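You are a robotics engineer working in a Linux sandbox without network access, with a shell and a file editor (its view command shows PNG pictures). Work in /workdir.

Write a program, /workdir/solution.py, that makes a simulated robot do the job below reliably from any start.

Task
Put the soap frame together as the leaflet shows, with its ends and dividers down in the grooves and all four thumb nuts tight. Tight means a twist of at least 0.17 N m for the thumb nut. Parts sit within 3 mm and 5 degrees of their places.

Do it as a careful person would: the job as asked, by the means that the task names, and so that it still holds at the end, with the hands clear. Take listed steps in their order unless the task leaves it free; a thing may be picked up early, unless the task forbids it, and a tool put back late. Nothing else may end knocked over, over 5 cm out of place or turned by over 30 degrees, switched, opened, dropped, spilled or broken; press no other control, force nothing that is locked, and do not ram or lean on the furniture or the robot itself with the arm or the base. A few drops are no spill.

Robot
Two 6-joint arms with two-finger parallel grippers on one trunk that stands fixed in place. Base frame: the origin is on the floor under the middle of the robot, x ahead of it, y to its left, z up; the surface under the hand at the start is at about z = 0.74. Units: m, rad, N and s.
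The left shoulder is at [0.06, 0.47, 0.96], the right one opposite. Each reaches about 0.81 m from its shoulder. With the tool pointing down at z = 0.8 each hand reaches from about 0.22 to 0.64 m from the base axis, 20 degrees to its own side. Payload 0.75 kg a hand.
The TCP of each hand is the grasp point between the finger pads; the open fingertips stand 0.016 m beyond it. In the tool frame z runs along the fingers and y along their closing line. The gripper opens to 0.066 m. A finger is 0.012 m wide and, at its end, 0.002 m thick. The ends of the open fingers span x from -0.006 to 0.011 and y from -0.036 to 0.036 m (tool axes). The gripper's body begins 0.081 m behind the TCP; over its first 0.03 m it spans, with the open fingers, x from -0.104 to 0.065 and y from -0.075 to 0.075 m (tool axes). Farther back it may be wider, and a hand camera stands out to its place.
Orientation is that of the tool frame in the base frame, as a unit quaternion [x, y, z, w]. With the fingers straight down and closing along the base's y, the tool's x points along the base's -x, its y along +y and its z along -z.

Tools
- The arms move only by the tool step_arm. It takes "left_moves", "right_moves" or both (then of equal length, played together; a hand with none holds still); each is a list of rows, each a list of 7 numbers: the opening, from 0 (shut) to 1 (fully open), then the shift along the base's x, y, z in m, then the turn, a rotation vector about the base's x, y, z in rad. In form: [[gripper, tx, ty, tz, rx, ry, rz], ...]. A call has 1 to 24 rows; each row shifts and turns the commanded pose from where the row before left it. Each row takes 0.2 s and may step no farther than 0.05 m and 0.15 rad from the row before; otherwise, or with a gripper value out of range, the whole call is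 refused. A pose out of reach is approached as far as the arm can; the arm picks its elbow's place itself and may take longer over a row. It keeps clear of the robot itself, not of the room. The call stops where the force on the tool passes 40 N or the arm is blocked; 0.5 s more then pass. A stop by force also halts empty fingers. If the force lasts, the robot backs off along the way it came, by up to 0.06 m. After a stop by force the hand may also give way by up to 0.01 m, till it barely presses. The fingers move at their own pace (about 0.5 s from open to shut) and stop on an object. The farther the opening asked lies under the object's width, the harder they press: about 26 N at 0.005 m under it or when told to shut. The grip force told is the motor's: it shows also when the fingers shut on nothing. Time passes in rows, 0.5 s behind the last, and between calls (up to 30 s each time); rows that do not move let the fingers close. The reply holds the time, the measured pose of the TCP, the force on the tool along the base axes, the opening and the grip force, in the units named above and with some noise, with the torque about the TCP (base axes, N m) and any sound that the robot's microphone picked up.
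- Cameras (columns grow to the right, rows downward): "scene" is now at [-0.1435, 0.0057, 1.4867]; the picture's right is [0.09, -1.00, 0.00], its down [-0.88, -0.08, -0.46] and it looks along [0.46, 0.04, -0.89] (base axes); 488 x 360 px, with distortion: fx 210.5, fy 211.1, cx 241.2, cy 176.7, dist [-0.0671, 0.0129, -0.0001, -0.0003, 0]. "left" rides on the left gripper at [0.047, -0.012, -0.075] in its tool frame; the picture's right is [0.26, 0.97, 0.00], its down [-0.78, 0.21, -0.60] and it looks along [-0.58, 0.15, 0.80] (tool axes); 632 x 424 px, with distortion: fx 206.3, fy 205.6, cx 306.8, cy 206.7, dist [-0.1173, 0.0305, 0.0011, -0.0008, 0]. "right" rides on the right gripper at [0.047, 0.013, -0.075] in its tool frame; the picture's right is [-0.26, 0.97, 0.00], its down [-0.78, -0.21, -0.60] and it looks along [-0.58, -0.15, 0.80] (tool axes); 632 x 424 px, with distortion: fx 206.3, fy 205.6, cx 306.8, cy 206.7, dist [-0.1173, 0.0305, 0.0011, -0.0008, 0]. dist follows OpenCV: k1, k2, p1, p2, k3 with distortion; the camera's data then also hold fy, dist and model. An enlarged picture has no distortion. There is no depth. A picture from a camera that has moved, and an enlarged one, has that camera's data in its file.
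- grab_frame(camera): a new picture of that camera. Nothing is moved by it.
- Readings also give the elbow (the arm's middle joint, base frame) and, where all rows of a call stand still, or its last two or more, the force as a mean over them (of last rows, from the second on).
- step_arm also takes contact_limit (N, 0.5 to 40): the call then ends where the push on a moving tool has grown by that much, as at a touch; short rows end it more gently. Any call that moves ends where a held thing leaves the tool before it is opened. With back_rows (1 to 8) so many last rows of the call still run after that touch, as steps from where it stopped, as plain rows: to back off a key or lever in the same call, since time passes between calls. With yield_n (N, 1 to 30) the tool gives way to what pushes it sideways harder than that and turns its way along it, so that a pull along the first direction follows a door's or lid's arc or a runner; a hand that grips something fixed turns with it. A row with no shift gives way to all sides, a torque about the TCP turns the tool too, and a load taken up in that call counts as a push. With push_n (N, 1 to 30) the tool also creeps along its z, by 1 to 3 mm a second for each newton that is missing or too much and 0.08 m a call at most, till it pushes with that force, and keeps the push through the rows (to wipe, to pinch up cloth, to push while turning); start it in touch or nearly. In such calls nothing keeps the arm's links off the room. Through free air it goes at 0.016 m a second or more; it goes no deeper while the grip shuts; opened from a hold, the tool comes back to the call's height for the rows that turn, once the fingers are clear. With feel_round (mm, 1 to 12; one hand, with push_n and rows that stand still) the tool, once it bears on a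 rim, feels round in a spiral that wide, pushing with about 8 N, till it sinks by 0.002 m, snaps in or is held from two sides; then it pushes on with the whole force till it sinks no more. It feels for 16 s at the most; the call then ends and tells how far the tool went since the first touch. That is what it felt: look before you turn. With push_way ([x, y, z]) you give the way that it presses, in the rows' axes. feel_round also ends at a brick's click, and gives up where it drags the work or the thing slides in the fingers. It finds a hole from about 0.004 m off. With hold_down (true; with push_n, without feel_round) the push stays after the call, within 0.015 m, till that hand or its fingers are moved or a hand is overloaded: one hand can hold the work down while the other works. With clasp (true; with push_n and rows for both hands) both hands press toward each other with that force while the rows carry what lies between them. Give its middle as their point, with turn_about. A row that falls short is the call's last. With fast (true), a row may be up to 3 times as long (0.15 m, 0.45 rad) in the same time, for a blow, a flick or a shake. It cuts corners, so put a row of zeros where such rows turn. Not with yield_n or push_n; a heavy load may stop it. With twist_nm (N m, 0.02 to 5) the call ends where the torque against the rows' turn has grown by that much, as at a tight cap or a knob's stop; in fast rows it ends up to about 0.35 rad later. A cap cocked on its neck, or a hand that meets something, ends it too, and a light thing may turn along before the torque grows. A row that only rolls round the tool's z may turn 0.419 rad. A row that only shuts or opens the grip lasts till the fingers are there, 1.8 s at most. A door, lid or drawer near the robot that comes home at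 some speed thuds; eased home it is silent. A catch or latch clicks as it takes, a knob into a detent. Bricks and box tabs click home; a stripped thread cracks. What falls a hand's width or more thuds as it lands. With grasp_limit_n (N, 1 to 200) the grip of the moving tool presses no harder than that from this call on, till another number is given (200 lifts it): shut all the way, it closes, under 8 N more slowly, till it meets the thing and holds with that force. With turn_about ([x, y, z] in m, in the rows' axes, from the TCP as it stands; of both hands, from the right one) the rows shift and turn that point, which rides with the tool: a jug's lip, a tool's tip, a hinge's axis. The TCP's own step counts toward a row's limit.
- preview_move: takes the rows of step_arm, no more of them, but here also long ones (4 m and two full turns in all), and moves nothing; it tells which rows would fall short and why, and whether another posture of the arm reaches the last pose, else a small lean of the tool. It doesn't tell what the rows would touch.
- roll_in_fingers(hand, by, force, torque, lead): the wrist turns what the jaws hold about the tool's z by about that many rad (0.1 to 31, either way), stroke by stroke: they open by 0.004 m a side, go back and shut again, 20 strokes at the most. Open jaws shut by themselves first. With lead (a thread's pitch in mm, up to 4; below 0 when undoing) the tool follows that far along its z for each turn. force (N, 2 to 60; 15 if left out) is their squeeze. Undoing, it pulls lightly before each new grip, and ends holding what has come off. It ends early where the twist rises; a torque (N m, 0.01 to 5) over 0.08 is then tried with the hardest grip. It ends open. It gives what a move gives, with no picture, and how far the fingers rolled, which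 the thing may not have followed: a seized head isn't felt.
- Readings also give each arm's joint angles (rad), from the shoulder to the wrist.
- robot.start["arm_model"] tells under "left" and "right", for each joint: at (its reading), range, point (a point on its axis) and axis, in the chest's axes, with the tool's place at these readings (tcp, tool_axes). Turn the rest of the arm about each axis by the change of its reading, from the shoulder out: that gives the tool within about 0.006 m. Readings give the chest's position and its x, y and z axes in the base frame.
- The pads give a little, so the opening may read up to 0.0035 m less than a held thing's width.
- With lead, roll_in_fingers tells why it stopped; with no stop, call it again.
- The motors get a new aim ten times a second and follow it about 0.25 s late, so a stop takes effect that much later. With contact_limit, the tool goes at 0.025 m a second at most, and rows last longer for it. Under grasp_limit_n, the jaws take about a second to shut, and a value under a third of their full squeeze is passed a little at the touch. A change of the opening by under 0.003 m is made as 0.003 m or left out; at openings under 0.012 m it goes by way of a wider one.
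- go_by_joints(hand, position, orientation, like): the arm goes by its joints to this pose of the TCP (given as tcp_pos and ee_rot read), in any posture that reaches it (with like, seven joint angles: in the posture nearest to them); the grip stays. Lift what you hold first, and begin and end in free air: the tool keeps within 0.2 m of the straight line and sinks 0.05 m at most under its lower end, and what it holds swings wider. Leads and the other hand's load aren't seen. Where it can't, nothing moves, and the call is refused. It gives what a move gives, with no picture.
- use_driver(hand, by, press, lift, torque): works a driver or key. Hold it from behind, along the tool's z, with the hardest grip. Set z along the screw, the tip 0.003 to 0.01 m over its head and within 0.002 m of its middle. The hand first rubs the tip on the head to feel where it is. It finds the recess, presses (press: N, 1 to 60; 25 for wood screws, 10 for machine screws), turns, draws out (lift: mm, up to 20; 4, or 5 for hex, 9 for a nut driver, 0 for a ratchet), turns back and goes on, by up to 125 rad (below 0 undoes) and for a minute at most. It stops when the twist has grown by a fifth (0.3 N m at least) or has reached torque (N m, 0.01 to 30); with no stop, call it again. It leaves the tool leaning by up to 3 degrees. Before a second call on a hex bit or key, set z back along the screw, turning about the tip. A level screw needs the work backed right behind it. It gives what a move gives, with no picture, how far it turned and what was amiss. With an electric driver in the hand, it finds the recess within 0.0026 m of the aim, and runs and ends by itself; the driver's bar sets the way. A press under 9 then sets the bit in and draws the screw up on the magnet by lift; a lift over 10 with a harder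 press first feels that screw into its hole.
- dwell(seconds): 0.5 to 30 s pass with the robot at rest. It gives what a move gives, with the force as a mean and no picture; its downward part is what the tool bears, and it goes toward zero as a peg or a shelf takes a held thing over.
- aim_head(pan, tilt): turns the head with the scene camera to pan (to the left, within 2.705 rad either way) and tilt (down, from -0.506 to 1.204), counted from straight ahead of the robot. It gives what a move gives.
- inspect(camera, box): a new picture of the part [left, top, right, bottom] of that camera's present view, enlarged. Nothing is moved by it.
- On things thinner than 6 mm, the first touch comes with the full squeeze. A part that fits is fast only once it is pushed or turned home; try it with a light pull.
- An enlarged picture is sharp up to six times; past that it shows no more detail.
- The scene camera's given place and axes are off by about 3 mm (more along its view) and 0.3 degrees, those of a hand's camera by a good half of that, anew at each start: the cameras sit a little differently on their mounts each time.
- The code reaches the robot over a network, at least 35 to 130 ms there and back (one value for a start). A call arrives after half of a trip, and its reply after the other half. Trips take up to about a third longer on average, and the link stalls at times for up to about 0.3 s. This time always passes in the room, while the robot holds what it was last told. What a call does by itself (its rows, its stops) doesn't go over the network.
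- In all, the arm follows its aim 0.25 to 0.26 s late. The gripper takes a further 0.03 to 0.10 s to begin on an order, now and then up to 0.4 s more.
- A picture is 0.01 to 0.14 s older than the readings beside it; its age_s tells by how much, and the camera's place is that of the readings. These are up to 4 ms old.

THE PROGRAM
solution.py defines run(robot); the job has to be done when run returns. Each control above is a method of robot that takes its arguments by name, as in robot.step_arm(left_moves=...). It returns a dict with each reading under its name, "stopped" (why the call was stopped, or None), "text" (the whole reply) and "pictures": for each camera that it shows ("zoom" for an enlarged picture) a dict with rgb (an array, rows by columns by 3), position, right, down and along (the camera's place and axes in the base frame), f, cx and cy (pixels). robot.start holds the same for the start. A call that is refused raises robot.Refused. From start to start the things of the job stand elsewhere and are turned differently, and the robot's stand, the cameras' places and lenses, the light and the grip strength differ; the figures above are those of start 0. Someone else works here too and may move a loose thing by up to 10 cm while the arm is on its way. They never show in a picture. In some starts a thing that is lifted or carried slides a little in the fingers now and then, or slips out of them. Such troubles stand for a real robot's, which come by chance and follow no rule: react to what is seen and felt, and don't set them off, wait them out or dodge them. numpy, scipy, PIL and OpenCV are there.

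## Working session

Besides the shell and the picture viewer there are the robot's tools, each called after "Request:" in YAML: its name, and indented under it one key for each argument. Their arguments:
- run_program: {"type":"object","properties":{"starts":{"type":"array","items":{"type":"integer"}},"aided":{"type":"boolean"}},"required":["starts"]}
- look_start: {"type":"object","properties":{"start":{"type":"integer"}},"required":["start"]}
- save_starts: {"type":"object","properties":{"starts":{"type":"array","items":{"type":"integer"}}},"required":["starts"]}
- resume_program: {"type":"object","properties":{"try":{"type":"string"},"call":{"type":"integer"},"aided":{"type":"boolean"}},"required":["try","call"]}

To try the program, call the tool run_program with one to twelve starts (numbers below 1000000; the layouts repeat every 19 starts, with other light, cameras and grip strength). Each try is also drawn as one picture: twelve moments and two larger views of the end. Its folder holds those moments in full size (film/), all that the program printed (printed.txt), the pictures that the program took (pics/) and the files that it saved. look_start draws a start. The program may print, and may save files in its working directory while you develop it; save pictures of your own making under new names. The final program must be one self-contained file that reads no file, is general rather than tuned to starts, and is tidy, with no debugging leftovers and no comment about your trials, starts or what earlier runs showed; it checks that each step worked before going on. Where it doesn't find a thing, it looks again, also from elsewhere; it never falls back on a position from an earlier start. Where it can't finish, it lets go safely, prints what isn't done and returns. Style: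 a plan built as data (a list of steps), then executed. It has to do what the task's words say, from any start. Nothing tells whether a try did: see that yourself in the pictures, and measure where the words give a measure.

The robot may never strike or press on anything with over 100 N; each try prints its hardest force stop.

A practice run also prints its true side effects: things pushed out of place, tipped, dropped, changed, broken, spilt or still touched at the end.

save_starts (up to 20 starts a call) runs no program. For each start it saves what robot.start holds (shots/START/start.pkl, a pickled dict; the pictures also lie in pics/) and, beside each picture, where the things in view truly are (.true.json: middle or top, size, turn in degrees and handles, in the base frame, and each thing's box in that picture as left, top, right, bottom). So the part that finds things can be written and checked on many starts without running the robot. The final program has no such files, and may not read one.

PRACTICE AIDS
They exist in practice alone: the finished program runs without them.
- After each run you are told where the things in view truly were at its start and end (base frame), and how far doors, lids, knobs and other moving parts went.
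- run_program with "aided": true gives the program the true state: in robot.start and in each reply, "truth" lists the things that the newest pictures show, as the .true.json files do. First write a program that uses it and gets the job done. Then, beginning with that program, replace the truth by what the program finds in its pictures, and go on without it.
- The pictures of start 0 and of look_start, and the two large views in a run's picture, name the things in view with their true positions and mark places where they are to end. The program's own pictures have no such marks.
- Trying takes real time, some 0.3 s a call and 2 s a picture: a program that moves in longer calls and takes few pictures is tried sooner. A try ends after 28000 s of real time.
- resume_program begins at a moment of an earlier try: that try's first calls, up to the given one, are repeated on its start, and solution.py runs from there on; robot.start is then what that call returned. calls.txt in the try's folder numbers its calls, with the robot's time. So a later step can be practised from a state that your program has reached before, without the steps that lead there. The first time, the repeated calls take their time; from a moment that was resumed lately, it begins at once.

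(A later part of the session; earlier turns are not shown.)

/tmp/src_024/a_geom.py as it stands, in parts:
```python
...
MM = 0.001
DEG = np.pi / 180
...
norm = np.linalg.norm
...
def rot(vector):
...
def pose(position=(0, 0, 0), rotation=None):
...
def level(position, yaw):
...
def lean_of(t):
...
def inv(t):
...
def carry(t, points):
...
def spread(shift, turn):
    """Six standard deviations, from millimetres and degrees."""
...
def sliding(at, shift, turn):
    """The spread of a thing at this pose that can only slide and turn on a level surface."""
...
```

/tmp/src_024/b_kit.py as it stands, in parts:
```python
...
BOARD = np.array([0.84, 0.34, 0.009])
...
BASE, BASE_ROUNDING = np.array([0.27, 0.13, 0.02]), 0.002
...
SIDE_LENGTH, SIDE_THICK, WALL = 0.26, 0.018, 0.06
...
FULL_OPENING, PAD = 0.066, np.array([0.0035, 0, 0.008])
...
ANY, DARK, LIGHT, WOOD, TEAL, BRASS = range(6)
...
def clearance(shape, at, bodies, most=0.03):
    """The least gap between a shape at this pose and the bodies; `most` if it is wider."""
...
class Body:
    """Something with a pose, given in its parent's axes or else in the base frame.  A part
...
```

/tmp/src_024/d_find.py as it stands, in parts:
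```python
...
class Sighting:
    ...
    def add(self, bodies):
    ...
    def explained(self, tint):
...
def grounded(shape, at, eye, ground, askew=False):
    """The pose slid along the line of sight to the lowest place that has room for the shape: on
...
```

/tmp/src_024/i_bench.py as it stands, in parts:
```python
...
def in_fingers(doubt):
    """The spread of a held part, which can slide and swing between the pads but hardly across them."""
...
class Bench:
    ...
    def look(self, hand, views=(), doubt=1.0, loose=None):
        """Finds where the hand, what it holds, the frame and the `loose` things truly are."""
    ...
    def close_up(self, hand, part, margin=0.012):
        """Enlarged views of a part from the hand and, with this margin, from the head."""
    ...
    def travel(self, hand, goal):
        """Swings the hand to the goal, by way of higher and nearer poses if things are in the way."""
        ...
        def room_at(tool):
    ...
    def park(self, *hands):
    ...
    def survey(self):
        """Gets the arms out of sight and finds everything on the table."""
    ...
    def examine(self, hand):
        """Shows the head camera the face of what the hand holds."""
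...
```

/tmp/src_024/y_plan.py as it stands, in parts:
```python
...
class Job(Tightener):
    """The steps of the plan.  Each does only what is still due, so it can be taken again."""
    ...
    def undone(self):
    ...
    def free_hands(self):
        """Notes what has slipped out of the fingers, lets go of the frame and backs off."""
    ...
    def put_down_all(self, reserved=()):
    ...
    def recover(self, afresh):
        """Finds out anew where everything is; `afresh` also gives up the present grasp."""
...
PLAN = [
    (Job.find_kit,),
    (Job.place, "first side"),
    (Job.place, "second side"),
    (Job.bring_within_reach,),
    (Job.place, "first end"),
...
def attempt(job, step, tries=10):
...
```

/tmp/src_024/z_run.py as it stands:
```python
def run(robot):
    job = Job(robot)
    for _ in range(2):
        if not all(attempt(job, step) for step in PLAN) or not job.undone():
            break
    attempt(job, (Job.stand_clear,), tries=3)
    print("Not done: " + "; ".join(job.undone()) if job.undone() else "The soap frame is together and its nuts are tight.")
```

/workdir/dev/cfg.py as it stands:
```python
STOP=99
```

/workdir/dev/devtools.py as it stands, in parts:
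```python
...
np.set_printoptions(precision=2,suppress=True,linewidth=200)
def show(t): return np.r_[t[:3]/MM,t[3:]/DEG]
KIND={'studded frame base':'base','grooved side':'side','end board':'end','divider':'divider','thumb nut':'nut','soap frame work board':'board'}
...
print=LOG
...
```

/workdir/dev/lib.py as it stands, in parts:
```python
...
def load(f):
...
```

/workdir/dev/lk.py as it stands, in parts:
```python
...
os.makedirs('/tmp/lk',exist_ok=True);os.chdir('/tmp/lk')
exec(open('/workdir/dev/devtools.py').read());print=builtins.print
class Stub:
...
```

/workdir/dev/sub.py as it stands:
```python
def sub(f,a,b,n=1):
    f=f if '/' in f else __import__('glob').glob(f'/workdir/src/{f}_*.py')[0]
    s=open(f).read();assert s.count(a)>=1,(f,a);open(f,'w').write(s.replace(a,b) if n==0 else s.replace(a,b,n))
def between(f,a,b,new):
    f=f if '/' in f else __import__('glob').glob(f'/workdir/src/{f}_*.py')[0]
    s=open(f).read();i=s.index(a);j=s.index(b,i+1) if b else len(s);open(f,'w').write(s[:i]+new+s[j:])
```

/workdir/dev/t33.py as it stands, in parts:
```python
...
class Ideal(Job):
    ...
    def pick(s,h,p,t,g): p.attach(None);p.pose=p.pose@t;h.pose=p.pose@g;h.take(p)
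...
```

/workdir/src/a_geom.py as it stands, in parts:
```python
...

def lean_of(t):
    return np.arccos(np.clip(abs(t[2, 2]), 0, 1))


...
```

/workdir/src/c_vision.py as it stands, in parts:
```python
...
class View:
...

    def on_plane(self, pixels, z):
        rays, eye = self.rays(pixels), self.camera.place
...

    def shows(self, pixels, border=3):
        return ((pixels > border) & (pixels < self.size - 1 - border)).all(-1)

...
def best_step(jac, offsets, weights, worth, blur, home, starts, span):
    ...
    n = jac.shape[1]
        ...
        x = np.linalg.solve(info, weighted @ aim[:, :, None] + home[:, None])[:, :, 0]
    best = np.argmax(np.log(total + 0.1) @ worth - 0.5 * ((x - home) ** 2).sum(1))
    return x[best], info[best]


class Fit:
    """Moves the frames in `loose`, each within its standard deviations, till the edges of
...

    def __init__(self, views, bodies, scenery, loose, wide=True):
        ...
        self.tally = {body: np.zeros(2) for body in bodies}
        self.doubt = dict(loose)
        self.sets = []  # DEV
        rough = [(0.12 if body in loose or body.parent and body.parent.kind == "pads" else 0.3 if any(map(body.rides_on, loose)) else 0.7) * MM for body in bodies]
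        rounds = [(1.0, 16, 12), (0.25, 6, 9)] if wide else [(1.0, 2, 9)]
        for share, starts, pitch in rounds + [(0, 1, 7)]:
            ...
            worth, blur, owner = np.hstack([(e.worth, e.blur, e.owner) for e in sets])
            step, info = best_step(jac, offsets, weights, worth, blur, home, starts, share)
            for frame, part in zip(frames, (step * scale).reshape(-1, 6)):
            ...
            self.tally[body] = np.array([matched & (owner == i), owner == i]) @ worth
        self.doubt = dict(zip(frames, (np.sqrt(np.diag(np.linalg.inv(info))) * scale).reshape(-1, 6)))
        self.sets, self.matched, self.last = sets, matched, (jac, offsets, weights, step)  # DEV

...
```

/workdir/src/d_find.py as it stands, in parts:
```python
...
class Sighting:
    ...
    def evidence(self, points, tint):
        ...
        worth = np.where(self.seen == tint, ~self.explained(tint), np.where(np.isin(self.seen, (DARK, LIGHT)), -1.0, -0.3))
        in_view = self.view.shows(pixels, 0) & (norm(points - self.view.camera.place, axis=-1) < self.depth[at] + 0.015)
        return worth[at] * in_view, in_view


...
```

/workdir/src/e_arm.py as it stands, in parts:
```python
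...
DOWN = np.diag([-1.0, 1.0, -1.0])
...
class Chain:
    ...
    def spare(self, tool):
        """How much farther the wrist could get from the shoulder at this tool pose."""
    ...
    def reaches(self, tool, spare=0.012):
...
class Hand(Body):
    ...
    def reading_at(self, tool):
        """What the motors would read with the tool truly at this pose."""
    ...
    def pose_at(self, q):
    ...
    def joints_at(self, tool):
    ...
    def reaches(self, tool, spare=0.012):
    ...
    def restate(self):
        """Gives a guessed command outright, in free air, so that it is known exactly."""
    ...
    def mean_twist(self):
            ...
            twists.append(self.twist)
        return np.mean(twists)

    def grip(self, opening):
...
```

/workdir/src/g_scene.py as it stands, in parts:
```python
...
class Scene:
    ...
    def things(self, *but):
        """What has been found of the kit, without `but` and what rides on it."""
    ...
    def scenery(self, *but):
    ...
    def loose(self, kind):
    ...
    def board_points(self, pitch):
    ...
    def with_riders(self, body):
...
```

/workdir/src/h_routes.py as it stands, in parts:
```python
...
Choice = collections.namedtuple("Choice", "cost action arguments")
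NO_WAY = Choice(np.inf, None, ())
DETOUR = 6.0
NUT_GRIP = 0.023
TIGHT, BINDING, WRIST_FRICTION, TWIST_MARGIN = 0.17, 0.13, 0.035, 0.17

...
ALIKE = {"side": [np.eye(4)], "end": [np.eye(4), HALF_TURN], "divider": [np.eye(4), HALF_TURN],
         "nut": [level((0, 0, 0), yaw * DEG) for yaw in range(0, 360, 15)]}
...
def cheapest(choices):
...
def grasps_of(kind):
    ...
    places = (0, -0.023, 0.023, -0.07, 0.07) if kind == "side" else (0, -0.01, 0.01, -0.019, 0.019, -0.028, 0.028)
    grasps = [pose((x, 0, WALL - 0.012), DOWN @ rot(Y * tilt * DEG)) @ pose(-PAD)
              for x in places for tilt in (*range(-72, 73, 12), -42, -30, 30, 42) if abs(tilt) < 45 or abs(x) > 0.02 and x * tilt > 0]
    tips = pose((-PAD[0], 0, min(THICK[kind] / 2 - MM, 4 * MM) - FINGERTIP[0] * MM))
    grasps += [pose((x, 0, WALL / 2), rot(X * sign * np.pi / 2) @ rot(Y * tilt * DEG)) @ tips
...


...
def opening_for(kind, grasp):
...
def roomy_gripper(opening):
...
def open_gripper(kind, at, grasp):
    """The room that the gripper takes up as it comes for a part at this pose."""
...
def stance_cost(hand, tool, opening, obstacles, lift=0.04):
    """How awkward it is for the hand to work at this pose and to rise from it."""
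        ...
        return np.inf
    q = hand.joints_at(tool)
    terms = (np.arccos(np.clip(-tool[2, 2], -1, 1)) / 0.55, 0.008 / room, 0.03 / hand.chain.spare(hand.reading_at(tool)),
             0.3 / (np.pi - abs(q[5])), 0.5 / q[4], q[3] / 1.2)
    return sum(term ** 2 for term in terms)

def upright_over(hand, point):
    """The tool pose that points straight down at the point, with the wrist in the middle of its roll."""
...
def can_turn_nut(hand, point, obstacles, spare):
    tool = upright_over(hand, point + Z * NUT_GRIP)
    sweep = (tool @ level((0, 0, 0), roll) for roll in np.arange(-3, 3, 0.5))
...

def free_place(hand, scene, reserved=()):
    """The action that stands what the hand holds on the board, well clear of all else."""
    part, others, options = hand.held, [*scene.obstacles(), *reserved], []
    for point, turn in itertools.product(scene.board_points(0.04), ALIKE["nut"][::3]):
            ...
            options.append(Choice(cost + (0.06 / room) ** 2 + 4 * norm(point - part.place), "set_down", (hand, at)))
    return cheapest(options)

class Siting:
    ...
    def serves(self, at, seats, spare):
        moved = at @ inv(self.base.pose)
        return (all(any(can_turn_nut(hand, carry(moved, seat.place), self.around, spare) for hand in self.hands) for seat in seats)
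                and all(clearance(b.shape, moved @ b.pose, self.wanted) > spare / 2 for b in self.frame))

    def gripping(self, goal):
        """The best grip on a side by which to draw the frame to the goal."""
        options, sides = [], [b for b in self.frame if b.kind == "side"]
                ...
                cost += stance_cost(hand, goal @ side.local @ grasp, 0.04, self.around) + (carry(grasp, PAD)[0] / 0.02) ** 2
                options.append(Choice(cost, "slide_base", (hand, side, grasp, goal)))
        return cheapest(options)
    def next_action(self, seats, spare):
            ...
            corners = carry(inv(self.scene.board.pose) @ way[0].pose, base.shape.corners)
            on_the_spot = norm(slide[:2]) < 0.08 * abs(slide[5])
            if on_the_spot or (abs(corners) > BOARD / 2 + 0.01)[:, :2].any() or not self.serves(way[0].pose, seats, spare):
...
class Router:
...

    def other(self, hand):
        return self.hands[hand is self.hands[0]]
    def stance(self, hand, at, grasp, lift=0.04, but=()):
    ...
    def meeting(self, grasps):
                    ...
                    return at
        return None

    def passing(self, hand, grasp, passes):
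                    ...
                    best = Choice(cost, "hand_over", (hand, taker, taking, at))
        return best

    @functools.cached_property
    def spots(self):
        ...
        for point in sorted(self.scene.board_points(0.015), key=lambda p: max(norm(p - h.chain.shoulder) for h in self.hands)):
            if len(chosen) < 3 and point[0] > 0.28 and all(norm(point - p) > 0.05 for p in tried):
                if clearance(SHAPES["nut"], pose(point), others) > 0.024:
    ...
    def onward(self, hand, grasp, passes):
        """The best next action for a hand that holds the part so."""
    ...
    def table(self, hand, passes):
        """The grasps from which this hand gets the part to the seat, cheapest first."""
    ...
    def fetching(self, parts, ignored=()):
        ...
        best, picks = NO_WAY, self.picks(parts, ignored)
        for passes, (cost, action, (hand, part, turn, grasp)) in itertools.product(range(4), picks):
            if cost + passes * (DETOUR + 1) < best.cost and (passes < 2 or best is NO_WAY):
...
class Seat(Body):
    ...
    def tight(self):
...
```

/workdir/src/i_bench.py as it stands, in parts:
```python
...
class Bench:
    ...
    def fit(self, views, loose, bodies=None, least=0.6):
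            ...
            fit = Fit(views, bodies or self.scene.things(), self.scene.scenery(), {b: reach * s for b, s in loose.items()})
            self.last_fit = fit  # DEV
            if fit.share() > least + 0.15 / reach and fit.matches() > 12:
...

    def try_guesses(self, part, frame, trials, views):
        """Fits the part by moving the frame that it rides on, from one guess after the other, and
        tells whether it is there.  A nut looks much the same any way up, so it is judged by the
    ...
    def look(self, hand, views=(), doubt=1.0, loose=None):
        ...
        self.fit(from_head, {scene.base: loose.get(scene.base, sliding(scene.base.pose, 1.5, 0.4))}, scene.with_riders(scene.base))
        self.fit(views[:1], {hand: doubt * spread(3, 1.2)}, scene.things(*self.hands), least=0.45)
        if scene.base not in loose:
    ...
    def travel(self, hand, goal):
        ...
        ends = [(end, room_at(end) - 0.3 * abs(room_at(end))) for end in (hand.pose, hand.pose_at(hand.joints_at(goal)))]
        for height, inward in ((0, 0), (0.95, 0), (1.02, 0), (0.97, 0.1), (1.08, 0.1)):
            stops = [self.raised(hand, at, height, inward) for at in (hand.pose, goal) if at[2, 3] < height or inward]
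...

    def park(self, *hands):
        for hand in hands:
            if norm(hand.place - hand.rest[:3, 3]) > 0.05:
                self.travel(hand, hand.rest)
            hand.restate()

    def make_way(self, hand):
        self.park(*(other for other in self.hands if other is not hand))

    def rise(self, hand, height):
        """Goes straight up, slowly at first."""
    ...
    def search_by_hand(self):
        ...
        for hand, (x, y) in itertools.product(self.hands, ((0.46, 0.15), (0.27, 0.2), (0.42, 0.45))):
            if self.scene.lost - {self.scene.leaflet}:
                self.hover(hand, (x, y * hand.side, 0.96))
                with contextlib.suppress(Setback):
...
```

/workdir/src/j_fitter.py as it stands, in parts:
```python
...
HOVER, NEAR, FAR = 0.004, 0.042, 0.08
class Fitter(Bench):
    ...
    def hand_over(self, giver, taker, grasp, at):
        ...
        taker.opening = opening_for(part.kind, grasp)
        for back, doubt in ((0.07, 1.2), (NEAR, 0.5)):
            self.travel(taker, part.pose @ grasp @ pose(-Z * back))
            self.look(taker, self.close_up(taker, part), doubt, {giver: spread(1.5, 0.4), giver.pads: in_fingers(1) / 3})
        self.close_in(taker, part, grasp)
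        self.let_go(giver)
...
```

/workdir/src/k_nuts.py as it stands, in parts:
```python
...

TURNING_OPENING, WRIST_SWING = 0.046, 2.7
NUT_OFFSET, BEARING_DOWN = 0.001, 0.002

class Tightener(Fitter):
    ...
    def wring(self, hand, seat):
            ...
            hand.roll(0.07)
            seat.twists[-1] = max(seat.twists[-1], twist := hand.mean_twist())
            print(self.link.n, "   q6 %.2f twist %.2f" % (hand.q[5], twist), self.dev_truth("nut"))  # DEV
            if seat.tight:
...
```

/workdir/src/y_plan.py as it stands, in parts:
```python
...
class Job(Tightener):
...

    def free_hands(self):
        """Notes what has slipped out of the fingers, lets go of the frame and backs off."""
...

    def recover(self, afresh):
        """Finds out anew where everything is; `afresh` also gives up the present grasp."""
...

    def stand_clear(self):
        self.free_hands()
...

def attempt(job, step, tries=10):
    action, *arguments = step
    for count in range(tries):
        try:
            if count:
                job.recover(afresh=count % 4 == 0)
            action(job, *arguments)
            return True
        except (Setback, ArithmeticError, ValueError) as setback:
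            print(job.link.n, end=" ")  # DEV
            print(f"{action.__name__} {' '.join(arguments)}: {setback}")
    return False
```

```bash
cd /workdir && python3 - <<'E'
exec(open('/workdir/dev/sub.py').read())
between('i','    def park(self','    def make_way','''    def park(self, *hands):
        """Gets the hands out of the way; one that holds a part stays over its end of the board."""
        for hand in hands:
            over_board = carry(self.scene.board.pose, (0, -0.06, 0.21)) + Y * hand.side * 0.33
            rest = upright_over(hand, over_board) if hand.held else hand.rest
            if norm(hand.place - rest[:3, 3]) > 0.05:
                self.travel(hand, rest)
            hand.restate()

''')
sub('i','''            if self.scene.lost - {self.scene.leaflet}:
''','''            if self.scene.lost - {self.scene.leaflet} and not hand.held:
''')
between('y','    def recover(','    def stand_clear','''    def recover(self, failures):
        """Finds out anew how things stand, the more thoroughly the oftener a step has failed."""
        self.free_hands()
        holders = [hand for hand in self.hands if hand.held]
        if failures > 1 or not holders:
            self.survey()
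        for hand in holders:
            self.examine(hand)
        if failures % 4 == 0:
            self.put_down_all()

''')
between('y','def attempt(',None,'''def attempt(job, step, tries=10):
    """Takes a step, again after each setback, and tells whether it worked."""
    action, *arguments = step
    for failures in range(tries):
        try:
            if failures:
                job.recover(failures)
            action(job, *arguments)
            return True
        except (Setback, ArithmeticError, LookupError, ValueError) as setback:
            print(job.link.n, end=" ")  # DEV
            print(f"{' '.join([action.__name__, *arguments])}: {setback}")
    return False


''')
E
python3 - <<'E'
import pickle,glob
for d in sorted(glob.glob('/workdir/runs/0[12]*_start*')):
    try: L=[e for e in pickle.load(open(d+'/log.pkl','rb')) if e[1]=='call']
    except Exception: continue
    for i,e in enumerate(L):
        if e[2]=='step_arm' and 'left the tool' in (e[4]['stopped'] or ''):
            h=list(e[3])[0][:-6];k=i
            while k and not(L[k][2]=='step_arm' and h+'_moves' in L[k][3] and L[k][3][h+'_moves'][0][0]>0): k-=1
            rows=e[3][h+'_moves']
            if abs(rows[0][6])>0.06 and abs(rows[0][1])<1e-4: continue
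            print(d[-11:],e[0],h[0],'w',L[k+2][4].get(h+'_width'),'dt %.0f'%(e[4]['time_s']-L[k][4]['time_s']),'from',L[k][4][h+'_tcp_pos'],'at',e[4][h+'_tcp_pos'])
E
```

```text
/011_start0 84 l w 0.0199 dt 18 from [0.3073, 0.1798, 0.8533] at [0.299, 0.1739, 0.8537]
/018_start9 126 l w 0.0176 dt 5 from [0.3927, 0.3445, 0.8066] at [0.3881, 0.3467, 0.8997]
022_start35 967 r w 0.0232 dt 4 from [0.5437, -0.1504, 0.7667] at [0.5502, -0.1504, 0.8072]
022_start37 1213 l w 0.0233 dt 25 from [0.5159, 0.1521, 0.8521] at [0.5106, 0.1396, 0.8528]
023_start47 829 l w 0.023 dt 4 from [0.3533, -0.0325, 0.7747] at [0.3528, -0.0306, 0.8024]
023_start49 756 r w 0.023 dt 4 from [0.5702, -0.2436, 0.7673] at [0.5703, -0.2434, 0.7972]
024_start63 1161 l w 0.0232 dt 4 from [0.5611, 0.0786, 0.7683] at [0.5631, 0.0769, 0.7969]
024_start64 586 l w 0.023 dt 4 from [0.4895, 0.1821, 0.7692] at [0.4893, 0.1816, 0.8046]
024_start73 193 l w 0.0081 dt 24 from [0.3631, -0.0448, 0.8027] at [0.3812, 0.48, 1.0492]
```

```bash
cd /workdir && python3 - <<'E'
exec(open('/workdir/dev/sub.py').read())
between('a','def lean_of','def inv','')
sub('/workdir/dev/devtools.py','def show(t)','def lean_of(t): return np.arccos(np.clip(abs(t[2,2]),0,1))\ndef show(t)')
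between('c','    def on_plane','    def shows','')
sub('c','        self.doubt = dict(loose)\n','')
between('c','        self.doubt = dict(zip','        self.sets, self.matched','')
sub('c','step, info = best_step','step = best_step')
sub('c','''    best = np.argmax(np.log(total + 0.1) @ worth - 0.5 * ((x - home) ** 2).sum(1))
    return x[best], info[best]''','''    return x[np.argmax(np.log(total + 0.1) @ worth - 0.5 * ((x - home) ** 2).sum(1))]''')
sub('k','''            seat.twists[-1] = max(seat.twists[-1], twist := hand.mean_twist())
            print(self.link.n, "   q6 %.2f twist %.2f" % (hand.q[5], twist),''','''            seat.twists[-1] = max(seat.twists[-1], hand.mean_twist())
            print(self.link.n, "   q6 %.2f twist %.2f" % (hand.q[5], hand.dev_twist),''')
sub('e','        return np.mean(twists)\n','        self.dev_twist = np.mean(twists)  # DEV\n        return np.mean(twists)\n')
E
cat > final.sh <<'E'
#!/bin/bash
cd /workdir; cat src/[a-z]_*.py | grep -v '# DEV$' > ${1:-solution.py}; python3 -m py_compile ${1:-solution.py}
E
chmod +x final.sh; ./final.sh /tmp/final.py; python3 - <<'E'
import ast,re,collections
s=open('/tmp/final.py').read();t=ast.parse(s)
W=collections.Counter(re.findall(r'\w+',s))
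names=set()
for n in ast.walk(t):
    if isinstance(n,(ast.FunctionDef,ast.ClassDef)): names.add(n.name)
    if isinstance(n,ast.Name) and isinstance(n.ctx,ast.Store): names.add(n.id)
    if isinstance(n,ast.Attribute) and isinstance(n.ctx,ast.Store): names.add(n.attr)
print([n for n in names if W[n]<2])
for f in ast.walk(t):
    if isinstance(f,ast.FunctionDef):
        L={n.id for n in ast.walk(f) if isinstance(n,ast.Name) and isinstance(n.ctx,ast.Load)}
        S={n.id for n in ast.walk(f) if isinstance(n,ast.Name) and isinstance(n.ctx,ast.Store)}|{a.arg for a in f.args.args}
        if S-L-{'_'}: print(f.name,S-L-{'_'})
print(len(s.split('\n')),sum(len(l)>120 for l in s.split('\n')))
E
grep -v '# DEV$' src/*.py -n | awk -F: '{l=$0; sub(/^[^:]*:[^:]*:/,"",l); if(length(l)>120) print substr($1,5,1) ":" $2 ":" l}'
```

```text
['run']
lies {'self'}
raised {'self'}
let_go {'self'}
shut {'self'}
aim_over {'self'}
wound_back {'self'}
run_down {'self'}
wring {'self'}
2158 24
c:181:        rough = [(0.12 if body in loose or body.parent and body.parent.kind == "pads" else 0.3 if any(map(body.rides_on, loose)) else 0.7) * MM for body in bodies]
d:47:        worth = np.where(self.seen == tint, ~self.explained(tint), np.where(np.isin(self.seen, (DARK, LIGHT)), -1.0, -0.3))
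g:74:                        verdict = verdict._replace(pose=grounded(body.shape, verdict.pose, eye, self.things(), askew=True))
h:26:              for x in places for tilt in (*range(-72, 73, 12), -42, -30, 30, 42) if abs(tilt) < 45 or abs(x) > 0.02 and x * tilt > 0]
h:63:    terms = (np.arccos(np.clip(-tool[2, 2], -1, 1)) / 0.55, 0.008 / room, 0.03 / hand.chain.spare(hand.reading_at(tool)),
h:77:    return hand.reaches(tool, spare) and all(clearance(roomy_gripper(0.046), at, obstacles, 0.006) > 0.005 for at in sweep)
h:102:        return (all(any(can_turn_nut(hand, carry(moved, seat.place), self.around, spare) for hand in self.hands) for seat in seats)
h:110:                cost = stance_cost(hand, side.pose @ grasp, 0.04, self.around + [b for b in self.frame if b is not side])
h:111:                cost += stance_cost(hand, goal @ side.local @ grasp, 0.04, self.around) + (carry(grasp, PAD)[0] / 0.02) ** 2
h:123:            if on_the_spot or (abs(corners) > BOARD / 2 + 0.01)[:, :2].any() or not self.serves(way[0].pose, seats, spare):
h:140:        self.fallen = [p for p in scene.loose(self.kind) if (abs(carry(inv(scene.base.pose), p.place)) < BASE / 2)[:2].all()]
h:161:            if all(hand.reaches(at @ grasps[hand] @ pose(-Z * back), 0.03) for hand in self.hands for back in (0, 0.07)):
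h:162:                shapes = [(SHAPES[self.kind], at)] + [(roomy_gripper(opening_for(self.kind, g)), at @ g) for g in (left, right)]
h:183:        ways = [(hand, turn, grasp) for hand in self.hands for _, grasp in self.table(hand, 0)[:10] for turn in ALIKE["nut"][::2]]
h:184:        for point in sorted(self.scene.board_points(0.015), key=lambda p: max(norm(p - h.chain.shoulder) for h in self.hands)):
h:198:                options.append(Choice(2 * DETOUR + 2 * rank + abs(lean) / 2 + self.stance(hand, at, grasp), "set_down", (hand, at)))
h:232:                best = cheapest([best, Choice(cost + self.onward(hand, grasp, passes).cost, action, (hand, part, turn, grasp))])
i:36:            fit = Fit(views, bodies or self.scene.things(), self.scene.scenery(), {b: reach * s for b, s in loose.items()})
i:64:                yield pose(carry(last, middle), rot(Z * yaw * DEG) @ rot(X * lay * DEG)) @ pose(-middle), spread(4, [7, 7, 0])
i:105:        self.fit(from_head, {scene.base: loose.get(scene.base, sliding(scene.base.pose, 1.5, 0.4))}, scene.with_riders(scene.base))
i:158:        ends = [(end, room_at(end) - 0.3 * abs(room_at(end))) for end in (hand.pose, hand.pose_at(hand.joints_at(goal)))]
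j:99:            self.look(taker, self.close_up(taker, part), doubt, {giver: spread(1.5, 0.4), giver.pads: in_fingers(1) / 3})
y:79:        return [f"the {name} is not {'tight' if seat.part else 'in its seat'}" for name, seat in self.scene.seats.items()
z:7:    print("Not done: " + "; ".join(job.undone()) if job.undone() else "The soap frame is together and its nuts are tight.")
```

```bash
cd /workdir && python3 - <<'E'
exec(open('/workdir/dev/sub.py').read())
between('c','        rough = [(0.12','        rounds = [','        rough = [roughness(body, loose) for body in bodies]\n')
sub('c','class Fit:','''def roughness(body, loose):
    """How far a body's edges may be off their model when only the `loose` frames are fitted."""
    if body in loose or (body.parent and body.parent.kind == "pads"):
        return 0.12 * MM
    return (0.3 if any(map(body.rides_on, loose)) else 0.7) * MM


class Fit:''')
between('d','        worth = np.where(self.seen == tint','        in_view = self.view','''        otherwise = np.where(np.isin(self.seen, (DARK, LIGHT)), -1.0, -0.3)
        worth = np.where(self.seen == tint, ~self.explained(tint), otherwise)
''')
sub('g','''                        verdict = verdict._replace(pose=grounded(body.shape, verdict.pose, eye, self.things(), askew=True))
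''','''                        propped = grounded(body.shape, verdict.pose, eye, self.things(), askew=True)
                        verdict = verdict._replace(pose=propped)
''')
between('h','    grasps = [pose((x, 0, WALL - 0.012)','    tips = pose','''    tilts = (*range(-72, 73, 12), -42, -30, 30, 42)
    grasps = [pose((x, 0, WALL - 0.012), DOWN @ rot(Y * tilt * DEG)) @ pose(-PAD)
              for x in places for tilt in tilts if abs(tilt) < 45 or (abs(x) > 0.02 and x * tilt > 0)]
''')
between('h','    q = hand.joints_at(tool)\n    terms','    return sum(term','''    q, spare = hand.joints_at(tool), hand.chain.spare(hand.reading_at(tool))
    lean = np.arccos(np.clip(-tool[2, 2], -1, 1))
    terms = lean / 0.55, 0.008 / room, 0.03 / spare, 0.3 / (np.pi - abs(q[5])), 0.5 / q[4], q[3] / 1.2
''')
between('h','    tool = upright_over(hand, point + Z * NUT_GRIP)','\n\ndef free_place','''    tool, gripper = upright_over(hand, point + Z * NUT_GRIP), roomy_gripper(TURNING_OPENING)
    sweep = (tool @ level((0, 0, 0), roll) for roll in np.arange(-3, 3, 0.5))
    return hand.reaches(tool, spare) and all(clearance(gripper, at, obstacles, 0.006) > 0.005 for at in sweep)
''')
sub('h','NUT_GRIP = 0.023\n','NUT_GRIP, TURNING_OPENING = 0.023, 0.046\n# Twists on a nut, in N m.\n')
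sub('k','TURNING_OPENING, WRIST_SWING = 0.046, 2.7\nNUT_OFFSET, BEARING_DOWN = 0.001, 0.002','WRIST_SWING, NUT_OFFSET, BEARING_DOWN = 2.7, 0.001, 0.002')
between('h','        moved = at @ inv(self.base.pose)','    def gripping','''        moved = at @ inv(self.base.pose)
        studs = [carry(moved, seat.place) for seat in seats]
        return (all(any(can_turn_nut(hand, stud, self.around, spare) for hand in self.hands) for stud in studs)
                and all(clearance(b.shape, moved @ b.pose, self.wanted) > spare / 2 for b in self.frame))

''')
between('h','                cost = stance_cost(hand, side.pose @ grasp','                options.append(Choice(cost, "slide_base"','''                opening, others = opening_for("side", grasp), [b for b in self.frame if b is not side]
                cost = (stance_cost(hand, side.pose @ grasp, opening, self.around + others)
                        + stance_cost(hand, goal @ side.local @ grasp, opening, self.around)
                        + (carry(grasp, PAD)[0] / 0.02) ** 2)
''')
between('h','            on_the_spot = norm','                continue','''            off_the_board = (abs(corners) > BOARD / 2 + 0.01)[:, :2].any()
            on_the_spot = norm(slide[:2]) < 0.08 * abs(slide[5])
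            if on_the_spot or off_the_board or not self.serves(way[0].pose, seats, spare):
''')
between('h','        self.fallen = [p for','    def other','''        self.fallen = [part for part in scene.loose(self.kind)
                       if (abs(carry(inv(scene.base.pose), part.place)) < BASE / 2)[:2].all()]

''')
between('h','            if all(hand.reaches(at @ grasps[hand]','        return None','''            stances = [(hand, at @ grasps[hand] @ pose(-Z * back)) for hand in self.hands for back in (0, 0.07)]
            bodies = [Body(self.kind, at), open_gripper(self.kind, at, left), open_gripper(self.kind, at, right)]
            if (all(hand.reaches(tool, 0.03) for hand, tool in stances)
                    and all(clearance(b.shape, b.pose, self.obstacles) > 0.025 for b in bodies)):
                return at
''')
between('h','        ways = [(hand, turn, grasp) for hand','            if len(chosen) < 3','''        ways = [(hand, turn, grasp) for hand in self.hands
                for _, grasp in self.table(hand, 0)[:10] for turn in ALIKE["nut"][::2]]
        shoulders = np.array([hand.chain.shoulder for hand in self.hands])
        for point in sorted(self.scene.board_points(0.015), key=lambda p: norm(p - shoulders, axis=1).max()):
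''')
between('h','                options.append(Choice(2 * DETOUR + 2 * rank','        return cheapest(options)','''                cost = 2 * DETOUR + 2 * rank + abs(lean) / 2 + self.stance(hand, at, grasp)
                options.append(Choice(cost, "set_down", (hand, at)))
''')
between('h','        for passes, (cost, action, (hand, part','        return best\n\n    def next_action','''        for passes, pick in itertools.product(range(4), picks):
            if pick.cost + passes * (DETOUR + 1) < best.cost and (passes < 2 or best is NO_WAY):
                hand, *_, grasp = pick.arguments
                best = cheapest([best, pick._replace(cost=pick.cost + self.onward(hand, grasp, passes).cost)])
''')
between('i','            fit = Fit(views, bodies or self.scene.things()','            self.last_fit','''            widened = {frame: reach * amount for frame, amount in loose.items()}
            fit = Fit(views, bodies or self.scene.things(), self.scene.scenery(), widened)
''')
between('i','                yield pose(carry(last, middle)','\n    def try_guesses','''                rotation = rot(Z * yaw * DEG) @ rot(X * lay * DEG)
                yield pose(carry(last, middle), rotation) @ pose(-middle), spread(4, [7, 7, 0])
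''')
between('i','        self.fit(from_head,','        self.fit(views[:1]','''        base_doubt = loose.get(scene.base, sliding(scene.base.pose, 1.5, 0.4))
        self.fit(from_head, {scene.base: base_doubt}, scene.with_riders(scene.base))
''')
between('i','        ends = [(end, room_at','        for height, inward','''        arrival = hand.pose_at(hand.joints_at(goal))
        ends = [(end, room_at(end) - 0.3 * abs(room_at(end))) for end in (hand.pose, arrival)]
''')
between('j','        for back, doubt in ((0.07','        self.close_in(taker','''        loose = {giver: spread(1.5, 0.4), giver.pads: in_fingers(1) / 3}
        for back, doubt in ((0.07, 1.2), (NEAR, 0.5)):
            self.travel(taker, part.pose @ grasp @ pose(-Z * back))
            self.look(taker, self.close_up(taker, part), doubt, loose)
''')
between('y','        return [f"the {name} is not','    def free_hands','''        return [f"the {name} is not {'tight' if seat.part else 'in its seat'}"
                for name, seat in self.scene.seats.items() if not (seat.tight if seat.kind == "nut" else seat.part)]

''')
open('src/z_run.py','w').write('''def run(robot):
    job = Job(robot)
    for _ in range(2):
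        if not all(attempt(job, step) for step in PLAN) or not job.undone():
            break
    attempt(job, (Job.stand_clear,), tries=3)
    if job.undone():
        print("Not done: " + "; ".join(job.undone()))
    else:
        print("The soap frame is together and its nuts are tight.")
''')
E
./final.sh /tmp/final.py; awk 'length>120' /tmp/final.py; ./build.sh dev/cfg.py; export OMP_NUM_THREADS=1; (timeout 560 python3 dev/t33.py 2 16 13 1 0 3 4 5 6 2>&1 | cut -c1-260 > /tmp/t33c.txt &  timeout 560 python3 dev/t33.py 7 8 9 10 11 12 14 15 17 18 2>&1 | cut -c1-260 > /tmp/t33d.txt; wait); diff <(cat /tmp/t33[ab].txt | sed 's/ [0-9]*s$//') <(cat /tmp/t33[cd].txt | sed 's/ [0-9]*s$//') && echo same plans; cp -r src /tmp/src_026
```

```text
same plans
```

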